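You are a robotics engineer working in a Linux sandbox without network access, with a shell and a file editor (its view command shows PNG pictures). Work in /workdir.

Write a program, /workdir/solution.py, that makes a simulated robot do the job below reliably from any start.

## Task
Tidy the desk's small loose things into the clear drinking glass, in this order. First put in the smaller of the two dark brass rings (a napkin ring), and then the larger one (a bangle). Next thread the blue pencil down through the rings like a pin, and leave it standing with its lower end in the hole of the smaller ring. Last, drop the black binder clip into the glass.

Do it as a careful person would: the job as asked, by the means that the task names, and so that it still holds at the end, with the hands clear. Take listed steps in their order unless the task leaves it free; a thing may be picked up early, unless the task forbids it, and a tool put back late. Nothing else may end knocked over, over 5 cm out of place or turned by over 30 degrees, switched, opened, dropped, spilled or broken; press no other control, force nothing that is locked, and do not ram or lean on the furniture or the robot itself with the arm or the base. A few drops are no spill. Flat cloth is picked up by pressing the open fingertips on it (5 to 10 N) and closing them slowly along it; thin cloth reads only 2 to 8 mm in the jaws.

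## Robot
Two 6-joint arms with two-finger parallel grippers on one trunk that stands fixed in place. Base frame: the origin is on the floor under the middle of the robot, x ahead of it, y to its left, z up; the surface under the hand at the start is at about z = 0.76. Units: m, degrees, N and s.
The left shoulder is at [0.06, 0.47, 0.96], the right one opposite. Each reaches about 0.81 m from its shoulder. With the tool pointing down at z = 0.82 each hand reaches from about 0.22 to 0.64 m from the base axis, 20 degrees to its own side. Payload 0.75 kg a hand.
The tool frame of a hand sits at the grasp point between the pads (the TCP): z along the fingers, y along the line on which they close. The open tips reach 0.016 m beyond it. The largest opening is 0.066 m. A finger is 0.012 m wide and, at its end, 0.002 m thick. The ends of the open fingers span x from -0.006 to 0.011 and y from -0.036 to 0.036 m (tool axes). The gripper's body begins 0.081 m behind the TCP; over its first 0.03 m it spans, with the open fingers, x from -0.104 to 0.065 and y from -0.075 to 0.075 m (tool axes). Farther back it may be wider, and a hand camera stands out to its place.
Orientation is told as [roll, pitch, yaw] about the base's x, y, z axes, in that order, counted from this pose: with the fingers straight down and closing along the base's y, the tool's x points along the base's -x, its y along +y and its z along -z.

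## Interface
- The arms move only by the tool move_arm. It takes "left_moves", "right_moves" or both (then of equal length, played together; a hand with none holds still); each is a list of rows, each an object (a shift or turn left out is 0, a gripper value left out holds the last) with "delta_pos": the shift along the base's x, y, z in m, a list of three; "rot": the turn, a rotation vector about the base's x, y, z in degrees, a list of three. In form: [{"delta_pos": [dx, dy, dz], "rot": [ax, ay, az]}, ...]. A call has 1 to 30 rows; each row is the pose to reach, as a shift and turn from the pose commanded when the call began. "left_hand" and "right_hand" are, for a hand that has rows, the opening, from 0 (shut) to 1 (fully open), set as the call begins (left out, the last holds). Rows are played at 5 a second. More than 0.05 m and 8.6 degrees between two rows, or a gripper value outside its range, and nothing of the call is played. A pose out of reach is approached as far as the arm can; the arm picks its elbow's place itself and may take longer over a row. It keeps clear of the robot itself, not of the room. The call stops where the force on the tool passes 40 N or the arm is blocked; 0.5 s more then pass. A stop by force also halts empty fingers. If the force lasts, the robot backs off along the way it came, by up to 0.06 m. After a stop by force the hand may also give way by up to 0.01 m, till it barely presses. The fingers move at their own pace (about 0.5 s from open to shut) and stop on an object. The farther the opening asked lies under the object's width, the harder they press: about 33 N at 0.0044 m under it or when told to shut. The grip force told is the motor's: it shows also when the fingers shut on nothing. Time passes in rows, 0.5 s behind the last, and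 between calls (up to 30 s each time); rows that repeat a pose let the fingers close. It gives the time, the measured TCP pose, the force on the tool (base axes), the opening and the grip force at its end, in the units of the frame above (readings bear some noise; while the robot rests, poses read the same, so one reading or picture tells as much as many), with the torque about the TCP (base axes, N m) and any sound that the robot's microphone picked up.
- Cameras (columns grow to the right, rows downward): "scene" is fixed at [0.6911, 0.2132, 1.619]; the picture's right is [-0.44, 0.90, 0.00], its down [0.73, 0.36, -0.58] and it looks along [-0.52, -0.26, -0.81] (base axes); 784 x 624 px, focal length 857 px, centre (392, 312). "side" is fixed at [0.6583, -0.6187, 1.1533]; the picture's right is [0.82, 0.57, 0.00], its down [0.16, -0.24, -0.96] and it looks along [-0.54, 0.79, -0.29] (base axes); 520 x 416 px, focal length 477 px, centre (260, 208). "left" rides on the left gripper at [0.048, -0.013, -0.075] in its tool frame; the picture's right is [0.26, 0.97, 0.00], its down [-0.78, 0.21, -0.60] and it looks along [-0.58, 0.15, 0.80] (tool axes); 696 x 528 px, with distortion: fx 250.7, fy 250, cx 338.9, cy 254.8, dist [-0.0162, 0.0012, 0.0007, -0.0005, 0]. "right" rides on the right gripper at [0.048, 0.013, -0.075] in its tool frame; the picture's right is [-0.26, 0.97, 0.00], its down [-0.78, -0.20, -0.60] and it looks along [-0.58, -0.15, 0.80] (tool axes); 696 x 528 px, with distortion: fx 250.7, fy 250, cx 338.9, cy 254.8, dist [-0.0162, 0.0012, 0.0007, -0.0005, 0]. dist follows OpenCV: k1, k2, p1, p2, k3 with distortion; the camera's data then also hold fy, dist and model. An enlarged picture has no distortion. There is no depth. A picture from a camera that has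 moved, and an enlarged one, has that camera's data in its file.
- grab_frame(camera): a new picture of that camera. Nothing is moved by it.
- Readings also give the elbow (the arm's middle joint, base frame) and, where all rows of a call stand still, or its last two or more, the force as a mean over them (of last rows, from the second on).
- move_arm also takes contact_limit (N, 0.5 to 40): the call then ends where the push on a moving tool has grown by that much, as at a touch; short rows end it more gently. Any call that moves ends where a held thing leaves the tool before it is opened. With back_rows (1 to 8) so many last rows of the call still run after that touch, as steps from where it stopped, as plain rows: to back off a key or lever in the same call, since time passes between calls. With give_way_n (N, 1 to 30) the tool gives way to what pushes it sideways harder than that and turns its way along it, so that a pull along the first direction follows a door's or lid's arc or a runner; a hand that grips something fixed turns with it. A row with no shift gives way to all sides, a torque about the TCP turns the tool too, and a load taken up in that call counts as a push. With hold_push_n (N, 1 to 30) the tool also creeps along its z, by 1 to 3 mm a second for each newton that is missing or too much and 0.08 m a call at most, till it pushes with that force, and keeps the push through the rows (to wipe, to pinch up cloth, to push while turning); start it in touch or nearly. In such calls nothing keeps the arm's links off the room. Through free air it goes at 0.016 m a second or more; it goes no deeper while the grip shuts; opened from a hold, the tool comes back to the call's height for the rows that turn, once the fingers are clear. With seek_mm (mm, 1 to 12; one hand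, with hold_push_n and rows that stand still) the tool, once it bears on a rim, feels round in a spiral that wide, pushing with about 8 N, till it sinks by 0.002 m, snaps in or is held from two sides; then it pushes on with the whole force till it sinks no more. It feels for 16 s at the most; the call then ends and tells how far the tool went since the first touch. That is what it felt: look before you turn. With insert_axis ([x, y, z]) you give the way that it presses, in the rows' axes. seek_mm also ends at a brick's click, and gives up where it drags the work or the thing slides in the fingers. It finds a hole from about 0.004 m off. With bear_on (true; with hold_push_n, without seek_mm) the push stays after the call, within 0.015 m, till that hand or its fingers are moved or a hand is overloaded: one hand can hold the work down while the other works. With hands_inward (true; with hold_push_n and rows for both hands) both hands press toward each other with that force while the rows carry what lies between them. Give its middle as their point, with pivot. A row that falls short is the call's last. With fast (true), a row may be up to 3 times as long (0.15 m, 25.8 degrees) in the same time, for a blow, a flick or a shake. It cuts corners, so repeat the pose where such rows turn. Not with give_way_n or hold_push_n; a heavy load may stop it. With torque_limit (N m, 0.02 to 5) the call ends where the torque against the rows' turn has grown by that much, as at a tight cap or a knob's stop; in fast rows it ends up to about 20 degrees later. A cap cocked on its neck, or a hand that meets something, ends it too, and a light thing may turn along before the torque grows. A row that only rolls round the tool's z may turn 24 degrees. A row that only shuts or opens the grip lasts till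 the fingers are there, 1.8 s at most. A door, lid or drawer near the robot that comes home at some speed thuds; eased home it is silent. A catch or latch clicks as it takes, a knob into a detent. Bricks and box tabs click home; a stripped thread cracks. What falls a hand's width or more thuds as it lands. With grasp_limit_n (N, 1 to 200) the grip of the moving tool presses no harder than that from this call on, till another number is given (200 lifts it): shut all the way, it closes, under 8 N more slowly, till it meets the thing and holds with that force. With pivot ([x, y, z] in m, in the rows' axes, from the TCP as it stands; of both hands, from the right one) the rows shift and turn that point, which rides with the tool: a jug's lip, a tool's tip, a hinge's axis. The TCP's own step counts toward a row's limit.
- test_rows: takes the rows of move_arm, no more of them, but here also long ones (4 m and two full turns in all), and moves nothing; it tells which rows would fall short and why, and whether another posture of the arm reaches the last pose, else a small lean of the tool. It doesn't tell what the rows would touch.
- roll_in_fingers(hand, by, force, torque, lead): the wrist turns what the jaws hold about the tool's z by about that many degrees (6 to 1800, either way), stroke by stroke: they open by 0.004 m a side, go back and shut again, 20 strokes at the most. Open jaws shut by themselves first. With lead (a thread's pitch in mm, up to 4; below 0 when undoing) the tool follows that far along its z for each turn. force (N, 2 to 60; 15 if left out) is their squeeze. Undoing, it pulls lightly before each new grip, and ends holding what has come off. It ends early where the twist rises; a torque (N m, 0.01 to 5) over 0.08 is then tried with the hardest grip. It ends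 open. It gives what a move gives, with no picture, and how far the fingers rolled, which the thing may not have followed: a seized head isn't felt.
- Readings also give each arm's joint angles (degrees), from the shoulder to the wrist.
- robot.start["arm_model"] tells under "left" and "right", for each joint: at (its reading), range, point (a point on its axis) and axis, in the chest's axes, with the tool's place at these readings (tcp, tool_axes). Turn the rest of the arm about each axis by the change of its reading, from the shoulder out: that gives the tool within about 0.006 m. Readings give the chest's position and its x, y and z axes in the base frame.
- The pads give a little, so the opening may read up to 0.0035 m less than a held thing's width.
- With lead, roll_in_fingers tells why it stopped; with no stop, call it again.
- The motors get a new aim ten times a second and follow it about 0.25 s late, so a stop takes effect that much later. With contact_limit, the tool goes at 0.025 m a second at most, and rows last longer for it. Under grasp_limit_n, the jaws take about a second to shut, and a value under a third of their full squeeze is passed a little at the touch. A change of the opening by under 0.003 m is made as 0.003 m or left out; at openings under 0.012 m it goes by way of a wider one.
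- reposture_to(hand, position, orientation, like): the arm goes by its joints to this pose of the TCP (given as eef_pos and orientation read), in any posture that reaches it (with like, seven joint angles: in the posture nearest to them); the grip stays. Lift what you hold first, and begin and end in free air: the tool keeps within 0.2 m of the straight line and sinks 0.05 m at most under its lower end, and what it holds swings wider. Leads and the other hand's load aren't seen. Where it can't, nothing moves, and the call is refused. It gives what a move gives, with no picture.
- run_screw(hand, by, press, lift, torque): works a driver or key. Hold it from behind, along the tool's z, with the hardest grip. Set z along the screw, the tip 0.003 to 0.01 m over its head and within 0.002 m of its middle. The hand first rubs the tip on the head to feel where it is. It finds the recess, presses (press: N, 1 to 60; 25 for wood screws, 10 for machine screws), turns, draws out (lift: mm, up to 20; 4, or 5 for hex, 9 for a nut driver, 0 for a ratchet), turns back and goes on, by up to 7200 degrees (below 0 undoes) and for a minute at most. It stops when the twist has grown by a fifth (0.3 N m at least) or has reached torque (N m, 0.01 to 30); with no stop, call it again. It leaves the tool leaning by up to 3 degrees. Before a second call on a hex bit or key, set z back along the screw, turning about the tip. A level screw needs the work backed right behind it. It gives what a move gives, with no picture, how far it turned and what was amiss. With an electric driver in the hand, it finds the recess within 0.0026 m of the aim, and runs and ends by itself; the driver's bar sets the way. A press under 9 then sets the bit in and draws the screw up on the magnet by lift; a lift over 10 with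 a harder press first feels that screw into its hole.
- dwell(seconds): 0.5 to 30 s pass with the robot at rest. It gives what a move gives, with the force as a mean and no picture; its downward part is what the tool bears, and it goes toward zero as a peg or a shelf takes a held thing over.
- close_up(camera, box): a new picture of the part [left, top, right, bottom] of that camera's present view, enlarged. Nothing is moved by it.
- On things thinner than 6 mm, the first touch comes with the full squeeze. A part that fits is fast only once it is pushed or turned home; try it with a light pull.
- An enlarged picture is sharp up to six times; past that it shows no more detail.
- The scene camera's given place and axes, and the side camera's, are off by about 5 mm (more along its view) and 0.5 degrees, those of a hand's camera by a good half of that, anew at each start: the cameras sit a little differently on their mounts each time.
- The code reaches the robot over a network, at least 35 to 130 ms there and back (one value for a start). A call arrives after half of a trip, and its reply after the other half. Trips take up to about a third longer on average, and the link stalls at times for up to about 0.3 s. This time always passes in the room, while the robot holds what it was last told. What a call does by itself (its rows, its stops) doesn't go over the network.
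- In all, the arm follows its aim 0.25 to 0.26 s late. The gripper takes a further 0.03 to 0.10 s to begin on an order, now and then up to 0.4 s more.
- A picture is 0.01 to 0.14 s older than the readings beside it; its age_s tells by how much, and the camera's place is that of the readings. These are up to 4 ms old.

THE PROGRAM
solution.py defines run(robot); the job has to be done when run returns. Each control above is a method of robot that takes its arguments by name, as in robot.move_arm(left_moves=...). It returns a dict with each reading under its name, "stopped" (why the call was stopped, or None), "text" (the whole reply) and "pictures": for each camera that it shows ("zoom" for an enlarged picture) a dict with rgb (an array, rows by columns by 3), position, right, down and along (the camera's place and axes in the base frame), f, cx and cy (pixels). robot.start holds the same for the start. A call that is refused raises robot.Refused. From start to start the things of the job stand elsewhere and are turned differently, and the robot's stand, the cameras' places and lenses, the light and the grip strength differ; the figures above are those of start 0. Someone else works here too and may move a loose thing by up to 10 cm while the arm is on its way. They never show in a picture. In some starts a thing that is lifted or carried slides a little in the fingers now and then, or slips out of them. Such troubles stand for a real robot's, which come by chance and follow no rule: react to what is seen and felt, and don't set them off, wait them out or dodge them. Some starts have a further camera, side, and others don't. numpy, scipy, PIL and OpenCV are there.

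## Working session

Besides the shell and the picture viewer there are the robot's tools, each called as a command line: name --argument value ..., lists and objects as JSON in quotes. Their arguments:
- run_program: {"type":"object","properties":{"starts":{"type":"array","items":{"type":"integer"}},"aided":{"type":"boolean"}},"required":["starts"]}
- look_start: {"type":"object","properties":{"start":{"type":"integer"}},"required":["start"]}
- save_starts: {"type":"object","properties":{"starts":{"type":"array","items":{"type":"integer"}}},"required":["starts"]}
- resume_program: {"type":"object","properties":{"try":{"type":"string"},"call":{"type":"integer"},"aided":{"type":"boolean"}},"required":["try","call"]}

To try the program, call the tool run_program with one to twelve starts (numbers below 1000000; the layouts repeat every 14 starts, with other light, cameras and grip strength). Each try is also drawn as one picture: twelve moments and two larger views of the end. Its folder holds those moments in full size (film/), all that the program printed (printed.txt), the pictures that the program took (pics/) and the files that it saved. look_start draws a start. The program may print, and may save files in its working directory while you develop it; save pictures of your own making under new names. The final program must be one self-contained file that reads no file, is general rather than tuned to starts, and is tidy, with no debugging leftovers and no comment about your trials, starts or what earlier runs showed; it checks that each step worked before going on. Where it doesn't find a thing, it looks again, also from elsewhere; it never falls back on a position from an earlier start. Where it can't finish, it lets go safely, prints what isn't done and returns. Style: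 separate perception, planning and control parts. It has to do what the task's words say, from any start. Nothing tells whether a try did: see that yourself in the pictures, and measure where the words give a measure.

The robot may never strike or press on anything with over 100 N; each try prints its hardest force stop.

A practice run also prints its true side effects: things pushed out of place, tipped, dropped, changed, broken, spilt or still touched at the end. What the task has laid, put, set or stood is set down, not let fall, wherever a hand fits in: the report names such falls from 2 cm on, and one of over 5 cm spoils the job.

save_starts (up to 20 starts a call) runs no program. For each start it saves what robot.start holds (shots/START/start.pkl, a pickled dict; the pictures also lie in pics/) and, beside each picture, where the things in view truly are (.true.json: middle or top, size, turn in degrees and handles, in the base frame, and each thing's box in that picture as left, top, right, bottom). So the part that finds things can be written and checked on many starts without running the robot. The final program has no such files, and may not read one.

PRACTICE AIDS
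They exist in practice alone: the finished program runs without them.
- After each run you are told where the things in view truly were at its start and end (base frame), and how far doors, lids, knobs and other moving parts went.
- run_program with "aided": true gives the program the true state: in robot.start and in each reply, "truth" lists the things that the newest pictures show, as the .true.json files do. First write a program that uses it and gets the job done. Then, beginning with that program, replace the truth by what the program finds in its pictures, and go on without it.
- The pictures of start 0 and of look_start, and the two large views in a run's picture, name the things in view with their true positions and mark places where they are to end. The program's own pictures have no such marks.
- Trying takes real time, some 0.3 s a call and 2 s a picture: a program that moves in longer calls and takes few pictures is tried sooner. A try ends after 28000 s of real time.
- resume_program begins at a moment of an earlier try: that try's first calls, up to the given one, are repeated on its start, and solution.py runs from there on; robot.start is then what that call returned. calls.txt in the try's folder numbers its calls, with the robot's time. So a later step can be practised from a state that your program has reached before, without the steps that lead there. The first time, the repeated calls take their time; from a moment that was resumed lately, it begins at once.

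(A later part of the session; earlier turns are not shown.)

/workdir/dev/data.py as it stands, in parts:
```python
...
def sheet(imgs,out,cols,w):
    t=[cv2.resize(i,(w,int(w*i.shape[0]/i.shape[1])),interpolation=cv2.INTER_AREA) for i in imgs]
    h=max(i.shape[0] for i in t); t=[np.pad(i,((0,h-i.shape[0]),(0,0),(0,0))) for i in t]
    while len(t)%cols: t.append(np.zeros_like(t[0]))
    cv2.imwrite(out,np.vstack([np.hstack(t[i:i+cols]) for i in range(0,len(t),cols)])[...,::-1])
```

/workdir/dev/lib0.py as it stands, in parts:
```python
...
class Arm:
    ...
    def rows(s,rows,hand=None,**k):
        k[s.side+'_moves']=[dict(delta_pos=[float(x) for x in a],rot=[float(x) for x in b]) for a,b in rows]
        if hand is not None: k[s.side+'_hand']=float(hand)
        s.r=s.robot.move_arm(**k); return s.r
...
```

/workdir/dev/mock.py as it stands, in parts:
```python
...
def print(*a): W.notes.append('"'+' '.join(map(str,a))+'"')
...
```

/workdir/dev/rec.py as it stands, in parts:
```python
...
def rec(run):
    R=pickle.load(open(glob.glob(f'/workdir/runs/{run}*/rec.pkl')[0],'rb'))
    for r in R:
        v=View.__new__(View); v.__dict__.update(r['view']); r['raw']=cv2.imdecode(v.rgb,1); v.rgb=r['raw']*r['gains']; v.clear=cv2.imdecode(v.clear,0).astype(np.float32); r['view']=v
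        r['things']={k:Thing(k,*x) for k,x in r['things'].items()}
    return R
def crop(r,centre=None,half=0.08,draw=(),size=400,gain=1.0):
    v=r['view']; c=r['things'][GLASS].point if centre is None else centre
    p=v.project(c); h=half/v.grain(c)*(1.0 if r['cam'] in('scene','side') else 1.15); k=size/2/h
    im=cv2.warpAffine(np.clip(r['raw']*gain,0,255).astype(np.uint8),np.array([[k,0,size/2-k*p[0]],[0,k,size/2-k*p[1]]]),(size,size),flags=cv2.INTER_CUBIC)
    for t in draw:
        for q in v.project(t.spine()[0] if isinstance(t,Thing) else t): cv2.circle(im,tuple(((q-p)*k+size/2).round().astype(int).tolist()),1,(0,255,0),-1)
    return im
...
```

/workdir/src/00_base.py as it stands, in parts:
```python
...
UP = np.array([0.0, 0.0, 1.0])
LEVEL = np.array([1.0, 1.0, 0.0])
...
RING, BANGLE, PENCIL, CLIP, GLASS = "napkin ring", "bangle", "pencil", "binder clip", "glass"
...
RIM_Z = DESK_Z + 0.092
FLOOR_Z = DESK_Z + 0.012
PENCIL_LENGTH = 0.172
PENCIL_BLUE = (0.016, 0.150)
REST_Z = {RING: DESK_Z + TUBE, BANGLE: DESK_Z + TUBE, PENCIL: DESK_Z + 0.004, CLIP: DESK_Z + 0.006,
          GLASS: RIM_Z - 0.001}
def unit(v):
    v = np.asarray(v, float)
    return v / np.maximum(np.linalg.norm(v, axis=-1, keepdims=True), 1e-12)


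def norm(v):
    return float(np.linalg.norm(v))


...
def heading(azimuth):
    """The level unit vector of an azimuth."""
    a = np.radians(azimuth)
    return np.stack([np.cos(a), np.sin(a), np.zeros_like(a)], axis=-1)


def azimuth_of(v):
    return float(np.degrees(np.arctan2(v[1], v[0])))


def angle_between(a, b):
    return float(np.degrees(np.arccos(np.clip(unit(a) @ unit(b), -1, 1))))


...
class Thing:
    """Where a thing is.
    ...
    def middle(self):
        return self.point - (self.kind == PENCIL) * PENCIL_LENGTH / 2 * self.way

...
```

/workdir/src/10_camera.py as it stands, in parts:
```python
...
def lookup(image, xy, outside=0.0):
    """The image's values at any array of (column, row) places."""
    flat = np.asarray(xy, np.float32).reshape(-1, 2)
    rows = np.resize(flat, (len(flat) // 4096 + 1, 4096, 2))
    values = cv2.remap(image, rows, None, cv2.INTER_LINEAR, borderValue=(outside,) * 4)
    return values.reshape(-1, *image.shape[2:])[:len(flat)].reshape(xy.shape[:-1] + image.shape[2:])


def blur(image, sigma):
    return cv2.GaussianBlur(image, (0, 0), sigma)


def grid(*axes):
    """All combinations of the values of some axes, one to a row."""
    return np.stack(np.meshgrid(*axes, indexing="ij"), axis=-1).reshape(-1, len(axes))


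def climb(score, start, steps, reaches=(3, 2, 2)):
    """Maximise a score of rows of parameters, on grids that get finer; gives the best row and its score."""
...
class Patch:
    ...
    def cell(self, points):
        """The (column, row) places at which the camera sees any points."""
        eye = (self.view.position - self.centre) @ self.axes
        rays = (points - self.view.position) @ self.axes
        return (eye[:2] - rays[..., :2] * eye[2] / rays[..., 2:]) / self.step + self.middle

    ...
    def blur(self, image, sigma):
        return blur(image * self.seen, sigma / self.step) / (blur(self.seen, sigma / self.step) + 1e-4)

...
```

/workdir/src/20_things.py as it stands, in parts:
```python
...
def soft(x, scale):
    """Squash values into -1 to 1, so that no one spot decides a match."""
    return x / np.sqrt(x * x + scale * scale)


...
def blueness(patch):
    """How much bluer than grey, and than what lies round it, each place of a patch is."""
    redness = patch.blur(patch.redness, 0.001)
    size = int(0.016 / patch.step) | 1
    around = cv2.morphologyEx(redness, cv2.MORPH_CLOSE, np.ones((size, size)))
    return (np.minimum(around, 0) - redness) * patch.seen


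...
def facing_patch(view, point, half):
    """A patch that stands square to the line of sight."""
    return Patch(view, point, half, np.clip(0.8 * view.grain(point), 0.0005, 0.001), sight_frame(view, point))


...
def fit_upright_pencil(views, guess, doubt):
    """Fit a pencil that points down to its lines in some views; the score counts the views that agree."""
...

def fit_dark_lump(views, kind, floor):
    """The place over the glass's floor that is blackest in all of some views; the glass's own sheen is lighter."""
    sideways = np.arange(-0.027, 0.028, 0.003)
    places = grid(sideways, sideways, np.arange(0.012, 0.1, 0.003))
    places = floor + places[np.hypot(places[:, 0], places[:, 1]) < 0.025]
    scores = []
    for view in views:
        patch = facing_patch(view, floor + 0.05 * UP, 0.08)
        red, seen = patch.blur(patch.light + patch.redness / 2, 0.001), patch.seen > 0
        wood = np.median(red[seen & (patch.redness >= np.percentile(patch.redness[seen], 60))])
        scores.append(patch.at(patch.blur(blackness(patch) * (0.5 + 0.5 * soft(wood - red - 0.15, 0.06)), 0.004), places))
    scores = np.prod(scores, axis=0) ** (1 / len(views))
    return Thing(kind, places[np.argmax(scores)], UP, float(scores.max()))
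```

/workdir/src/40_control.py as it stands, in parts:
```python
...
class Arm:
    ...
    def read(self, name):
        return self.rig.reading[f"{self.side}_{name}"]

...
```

```bash
cd /workdir && cp -r src bak/src_run024 && python - <<'EOF'
import re
p='src/20_things.py'; s=open(p).read()
new='''def fit_standing_pencil(views, floor):
    """Fit a pencil that stands on the glass's floor and leans through its mouth; a view along it does no harm.

    The score is the share of its blue shaft that the views show, taken together.
    """
    first, last = PENCIL_BLUE
    marks = np.linspace(first, PENCIL_LENGTH, 36)
    signs = np.where(marks < last, 1.0, -1.5)
    mouth = floor + (RIM_Z - FLOOR_Z) * UP
    patches = [facing_patch(view, mouth, 0.16) for view in views]
    blues = [patch.blur(soft(blueness(patch) - 0.1, 0.15), 0.0015) for patch in patches]

    def pencil(rows):
        tips = floor + rows[..., :3]
        return tips, unit(tips - mouth - rows[..., [3, 4, 4]] * LEVEL)

    def score(rows):
        tips, ways = pencil(rows)
        total = -(rows[:, 2] / 0.03) ** 2
        for patch, blue in zip(patches, blues):
            cells = patch.cell(tips[:, None] - marks[:, None] * ways[:, None])
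            lengths = np.linalg.norm(np.gradient(cells, axis=1), axis=-1) * patch.step
            total = total + (lookup(blue, cells) * signs * lengths).sum(axis=1) / (last - first)
        return total

    steps = np.arange(-7, 8) * 0.0045
    rough = grid(steps, steps, [0], steps, steps)
    rough = rough[np.maximum(np.hypot(*rough[:, :2].T), np.hypot(*rough[:, 3:].T)) < 0.034]
    best, value = climb(score, rough[np.argmax(score(rough))], [0.002, 0.002, 0.003, 0.002, 0.002], (2, 2))
    return Thing(PENCIL, *pencil(best), value)


def fit_dark_lump('''
s=s.replace('def fit_dark_lump(',new); open(p,'w').write(s)
EOF
cat > dev/t19.py <<'EOF'
# standing pencil on recorded inspection pairs
exec(open('/workdir/dev/rec.py').read().split("if __name__")[0])
ims=[]
for run in sys.argv[1:]:
    R=rec(run); seen=0
    for i in range(len(R)-1):
        a,b=R[i],R[i+1]
        if not(a['al'] and b['al'] and a['cam']=='scene' and b['cam']!='scene'): continue
        tp=b['truth'].get('pencil'); g=b['things'][GLASS].point; T=np.array([*b['truth']['tumbler'][0][:2],0.851])
        if not tp: continue
        c=np.array(tp[0]); standing=0.845<c[2]<0.859 and norm((c-T)[:2])<0.04
        if not standing and (seen>=2 or c[2]>0.8): continue
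        seen+=not standing
        views=[]
        for r in (a,b):
            v=copy.copy(r['view']); v.position,v.axes=r['al'][:2]; views.append(v)
        floor=g+(FLOOR_Z-REST_Z[GLASS])*UP
        t0=time.time(); f=fit_standing_pencil(views,floor); dt=time.time()-t0
        one=[fit_standing_pencil([v],floor).score for v in views]
        o=fit_upright_pencil(views, fit_upright_pencil(views, Thing(PENCIL, floor, -UP), 0.02), 0.008)
        lean=np.arccos(min((c[2]-0.7725)/0.086,1)); way=np.sin(lean)*heading(tp[1])-np.cos(lean)*UP
        off=g-T
        ring=np.array(b['truth']['napkin ring'][0])
        print(run[-7:],i,'stand' if standing else 'none ',f's {f.score:.2f} {np.round(one,2)} {dt:.1f}s','mid err',(1000*(f.middle()-off-c)).round(0),'old',(1000*(o.middle()-off-c)).round(0),f'lean {angle_between(f.way,-UP):.0f}/{np.degrees(lean):.0f} az {azimuth_of(f.way):.0f}/{tp[1]:.0f} tip-ring {1000*norm((f.point-off-ring)[:2]):.0f}')
EOF
python dev/t19.py 023_start{0,2,3,4,5} 024_start2{1,2,3,4,5,6}
```

```text
_start0 33 stand s 0.90 [0.46 0.68] 0.4s mid err [ 4. -6.  4.] old [-6. -8. 28.] lean 20/26 az 7/-20 tip-ring 6
_start0 35 stand s 1.13 [0.79 0.45] 0.3s mid err [-1. -0.  5.] old [-2.  1.  8.] lean 22/26 az -22/-20 tip-ring 9
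_start0 46 stand s 0.97 [0.52 0.73] 0.3s mid err [-2.  1.  9.] old [-4.  3. 18.] lean 22/24 az -23/-27 tip-ring 8
_start2 35 stand s 0.03 [0.44 0.17] 0.3s mid err [-13.   2.  14.] old [20. 95.  3.] lean 9/31 az 163/145 tip-ring 13
_start3 50 stand s -0.06 [0.41 0.3 ] 0.3s mid err [ 2. -2. -2.] old [-1. 18.  2.] lean 26/27 az 13/10 tip-ring 12
_start4 29 stand s -0.10 [0.37 0.21] 0.3s mid err [-4. 19. -6.] old [ 4. 33. 10.] lean 32/29 az -150/176 tip-ring 17
_start5 29 stand s 0.37 [0.62 0.34] 0.3s mid err [ -4. -33. -14.] old [-9. 43. -0.] lean 39/19 az 103/-163 tip-ring 29
start21 6 none  s -0.50 [-0.   -0.02] 0.3s mid err [-167.  -56.   80.] old [-168.  -90.   94.] lean 31/96 az -144/154 tip-ring 37
start21 14 none  s -0.53 [-0.   -0.03] 0.3s mid err [-169.  -58.   80.] old [-168.  -90.   94.] lean 32/96 az -142/154 tip-ring 37
start21 48 stand s 0.78 [0.5  0.32] 0.3s mid err [ 1. -1. -1.] old [-4.  4. 15.] lean 26/26 az -45/-49 tip-ring 15
start21 59 stand s 0.48 [0.32 0.34] 0.3s mid err [-1.  1.  5.] old [-1.  0.  4.] lean 19/24 az -57/-58 tip-ring 9
start22 6 none  s -0.22 [-0.    0.07] 0.3s mid err [238. -21.  90.] old [194.  22. 281.] lean 17/96 az 116/95 tip-ring 39
start22 14 none  s -0.34 [-0. -0.] 0.3s mid err [212. -54.  74.] old [204. -31.  94.] lean 39/96 az 125/95 tip-ring 30
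start22 44 stand s 0.53 [ 0.64 -0.  ] 0.3s mid err [-6.  2.  6.] old [ 9. -8. 12.] lean 24/29 az 37/22 tip-ring 12
start22 47 stand s 0.61 [0.63 0.07] 0.3s mid err [-11.   6.   1.] old [ -1. -64. 145.] lean 24/29 az 38/22 tip-ring 18
start22 55 stand s 0.53 [ 0.64 -0.  ] 0.3s mid err [-7.  3.  5.] old [ 9. -8. 12.] lean 24/29 az 38/22 tip-ring 14
start22 58 stand s 0.61 [0.62 0.07] 0.2s mid err [-11.   5.   3.] old [  6. -30.  63.] lean 23/29 az 39/22 tip-ring 18
start22 111 stand s 0.54 [0.51 0.18] 0.3s mid err [-3. -0.  3.] old [-3. -1.  5.] lean 27/29 az 26/22 tip-ring 7
start23 6 none  s -0.49 [-0.01 -0.  ] 0.3s mid err [-131. -127.   80.] old [-141. -121.  120.] lean 34/96 az 131/176 tip-ring 43
start23 15 none  s -0.54 [-0.01 -0.  ] 0.3s mid err [-117. -128.   76.] old [-141. -120.  121.] lean 36/96 az 144/176 tip-ring 38
start23 48 stand s 1.21 [0.51 0.86] 0.3s mid err [ 0. -1. -3.] old [ 0. -0. -1.] lean 21/22 az -65/-68 tip-ring 11
start23 69 stand s 1.07 [0.57 0.6 ] 0.3s mid err [-2.  1. -1.] old [-6. 12. 30.] lean 22/22 az -71/-70 tip-ring 12
start24 6 none  s -0.26 [-0. -0.] 0.3s mid err [ 87. -76.  85.] old [158. -68.  84.] lean 27/96 az -98/-12 tip-ring 5
start24 15 none  s -0.51 [-0. -0.] 0.3s mid err [  47. -110.   76.] old [171. -81.  74.] lean 37/96 az 31/-12 tip-ring 29
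start24 45 stand s 0.91 [0.74 0.22] 0.3s mid err [-1.  2.  0.] old [ -5. -14.  30.] lean 29/30 az 75/75 tip-ring 14
start24 57 stand s 1.59 [0.75 0.95] 0.3s mid err [-0.  0. -1.] old [ -2. -11.  20.] lean 31/30 az 80/79 tip-ring 15
start25 6 none  s -0.42 [-0. -0.] 0.3s mid err [-31. -64.  85.] old [ 28. -13.  84.] lean 25/96 az -126/21 tip-ring 36
start25 15 none  s -0.38 [-0. -0.] 0.3s mid err [ -23. -120.   84.] old [85. 28. 12.] lean 29/96 az 127/21 tip-ring 35
start25 48 stand s 0.95 [0.64 0.49] 0.3s mid err [-1. -1.  0.] old [-1.  1.  5.] lean 23/24 az -77/-78 tip-ring 13
start25 57 stand s 0.94 [0.47 0.6 ] 0.3s mid err [-0. -1. -1.] old [ 0. -2.  0.] lean 23/24 az -84/-81 tip-ring 12
start26 6 none  s -0.34 [-0. -0.] 0.3s mid err [ 117. -248.   89.] old [  82. -206.   96.] lean 25/96 az -130/85 tip-ring 28
start26 14 none  s -0.40 [-0. -0.] 0.3s mid err [  78. -218.   79.] old [  64. -313.  174.] lean 36/96 az -133/85 tip-ring 37
start26 44 stand s 0.45 [0.23 0.4 ] 0.3s mid err [-1. -4. -0.] old [ -0. -10.   5.] lean 24/22 az -154/-157 tip-ring 17
start26 117 stand s 0.85 [0.22 0.78] 0.3s mid err [-0.  1.  3.] old [0. 1. 4.] lean 19/21 az -142/-146 tip-ring 11
```

```bash
cd /workdir && cat > dev/t20.py <<'EOF'
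exec(open('/workdir/dev/rec.py').read().split("if __name__")[0])
ims=[]
for arg in sys.argv[1:]:
    run,i=arg.split(':'); i=int(i); R=rec(run); g=R[i+1]['things'][GLASS].point; views=[]
    for r in R[i:i+2]:
        v=copy.copy(r['view']); v.position,v.axes=r['al'][:2]; r['view']=v; views.append(v)
    floor=g+(FLOOR_Z-REST_Z[GLASS])*UP; f=fit_standing_pencil(views,floor)
    for r in R[i:i+2]:
        ims.append(crop(r,g,0.11,[f,Thing(GLASS,g)],380,1.3))
sheet(ims,'/workdir/v/a.png',4,380)
EOF
python dev/t20.py 023_start2:35 023_start3:50 023_start4:29 023_start5:29 024_start22:47 024_start26:44
```

```text
(no output)
```

View /workdir/v/a.png

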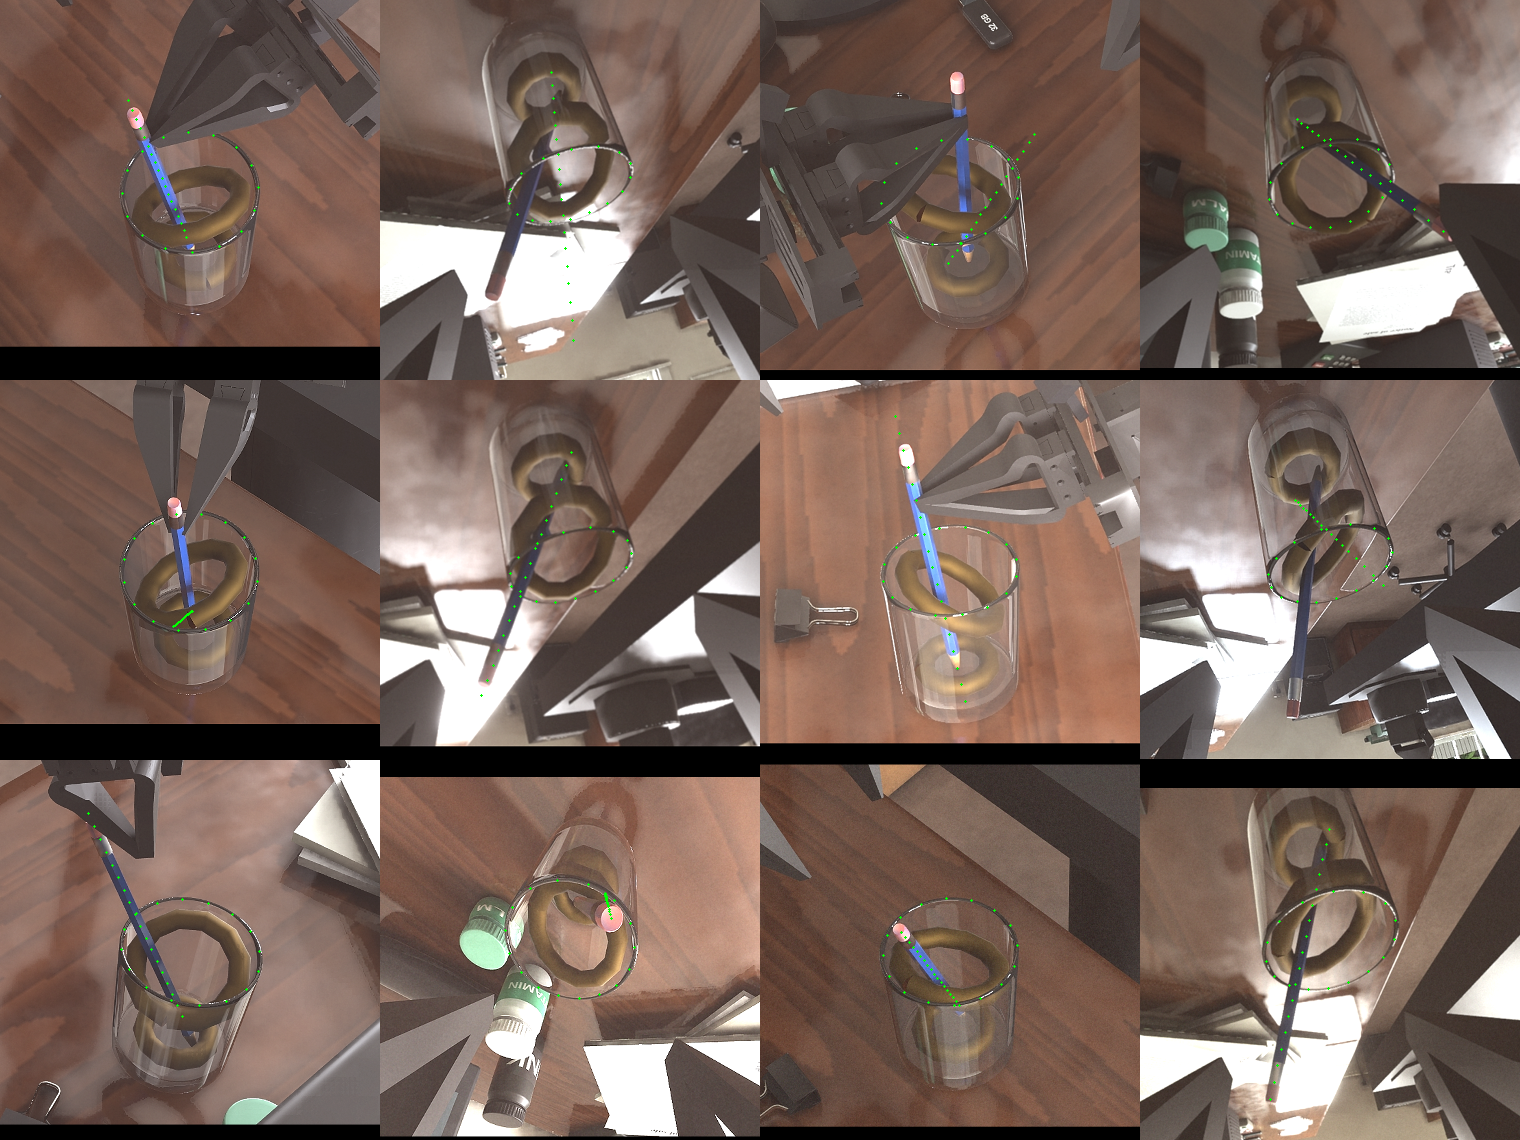

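```bash
cd /workdir && python - <<'EOF'
p='src/20_things.py'; s=open(p).read()
s=s.replace('''    signs = np.where(marks < last, 1.0, -1.5)
''','''    signs, worst = np.where(marks < last, 1.0, -1.5), np.where(marks < RIM_Z - FLOOR_Z, -0.1, -1.0)
''').replace("(lookup(blue, cells) * signs * lengths)","(np.maximum(lookup(blue, cells), worst) * signs * lengths)")
open(p,'w').write(s)
EOF
python dev/t19.py 024_start2{1,2,3,4,5,6} | cut -c1-140
```

```text
start21 6 none  s -0.20 [-0.   -0.01] 0.4s mid err [-150. -122.   83.] old [-168.  -90.   94.] lean 29/96 az 168/154 tip-ring 32
start21 14 none  s -0.22 [-0.   -0.01] 0.3s mid err [-146. -117.   83.] old [-168.  -90.   94.] lean 30/96 az 166/154 tip-ring 23
start21 48 stand s 0.91 [0.6  0.38] 0.3s mid err [ 1. -1. -2.] old [-4.  4. 15.] lean 26/26 az -46/-49 tip-ring 13
start21 59 stand s 0.85 [0.44 0.51] 0.4s mid err [-0. -0.  3.] old [-1.  0.  4.] lean 20/24 az -56/-58 tip-ring 10
start22 6 none  s 0.11 [-0.    0.22] 0.3s mid err [239. -21.  91.] old [194.  22. 281.] lean 16/96 az 117/95 tip-ring 39
start22 14 none  s -0.05 [-0.    0.12] 0.3s mid err [195. -53.  83.] old [204. -31.  94.] lean 29/96 az 95/95 tip-ring 23
start22 44 stand s 0.66 [0.66 0.12] 0.3s mid err [0. 0. 2.] old [ 9. -8. 12.] lean 28/29 az 21/22 tip-ring 11
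start22 47 stand s 0.63 [0.64 0.22] 0.3s mid err [-7.  4.  1.] old [ -1. -64. 145.] lean 27/29 az 28/22 tip-ring 10
start22 55 stand s 0.65 [0.65 0.12] 0.3s mid err [-1.  1.  2.] old [ 9. -8. 12.] lean 28/29 az 21/22 tip-ring 10
start22 58 stand s 0.62 [0.64 0.23] 0.3s mid err [-4.  4. -1.] old [  6. -30.  63.] lean 30/29 az 18/22 tip-ring 10
start22 111 stand s 0.79 [0.58 0.24] 0.3s mid err [-1.  0.  1.] old [-3. -1.  5.] lean 28/29 az 24/22 tip-ring 9
start23 6 none  s -0.16 [-0.01 -0.  ] 0.3s mid err [-105.  -75.   93.] old [-141. -121.  120.] lean 12/96 az -171/176 tip-ring 29
start23 15 none  s -0.21 [-0.01 -0.  ] 0.3s mid err [-116. -129.   78.] old [-141. -120.  121.] lean 36/96 az 145/176 tip-ring 37
start23 48 stand s 1.41 [0.63 0.86] 0.3s mid err [ 0. -1. -3.] old [ 0. -0. -1.] lean 22/22 az -66/-68 tip-ring 12
start23 69 stand s 1.28 [0.64 0.67] 0.3s mid err [-1.  1. -2.] old [-6. 12. 30.] lean 21/22 az -69/-70 tip-ring 11
start24 6 none  s -0.02 [-0.    0.01] 0.3s mid err [ 88. -81.  80.] old [158. -68.  84.] lean 33/96 az -97/-12 tip-ring 18
start24 15 none  s -0.16 [-0.    0.02] 0.3s mid err [  51. -113.   76.] old [171. -81.  74.] lean 38/96 az 24/-12 tip-ring 27
start24 45 stand s 1.04 [0.82 0.27] 0.4s mid err [-2.  2.  1.] old [ -5. -14.  30.] lean 29/30 az 77/75 tip-ring 15
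start24 57 stand s 1.73 [0.83 0.95] 0.3s mid err [-0.  0. -1.] old [ -2. -11.  20.] lean 31/30 az 80/79 tip-ring 15
start25 6 none  s -0.17 [-0. -0.] 0.3s mid err [-22. -75.  86.] old [ 28. -13.  84.] lean 25/96 az -145/21 tip-ring 36
start25 15 none  s -0.10 [-0.    0.03] 0.3s mid err [  -8. -123.   84.] old [85. 28. 12.] lean 28/96 az 154/21 tip-ring 29
start25 48 stand s 1.09 [0.65 0.5 ] 0.3s mid err [-0. -2. -2.] old [-1.  1.  5.] lean 24/24 az -76/-78 tip-ring 16
start25 57 stand s 1.11 [0.51 0.64] 0.3s mid err [-0. -2. -1.] old [ 0. -2.  0.] lean 23/24 az -85/-81 tip-ring 14
start26 6 none  s -0.02 [-0.    0.08] 0.3s mid err [ 116. -242.   91.] old [  82. -206.   96.] lean 19/96 az -140/85 tip-ring 16
start26 14 none  s -0.11 [-0. -0.] 0.3s mid err [  81. -216.   82.] old [  64. -313.  174.] lean 33/96 az -130/85 tip-ring 29
start26 44 stand s 0.70 [0.26 0.47] 0.3s mid err [-2. -0. -2.] old [ -0. -10.   5.] lean 23/22 az -162/-157 tip-ring 14
start26 117 stand s 1.01 [0.25 0.78] 0.3s mid err [-1.  1.  1.] old [0. 1. 4.] lean 20/21 az -146/-146 tip-ring 15
```

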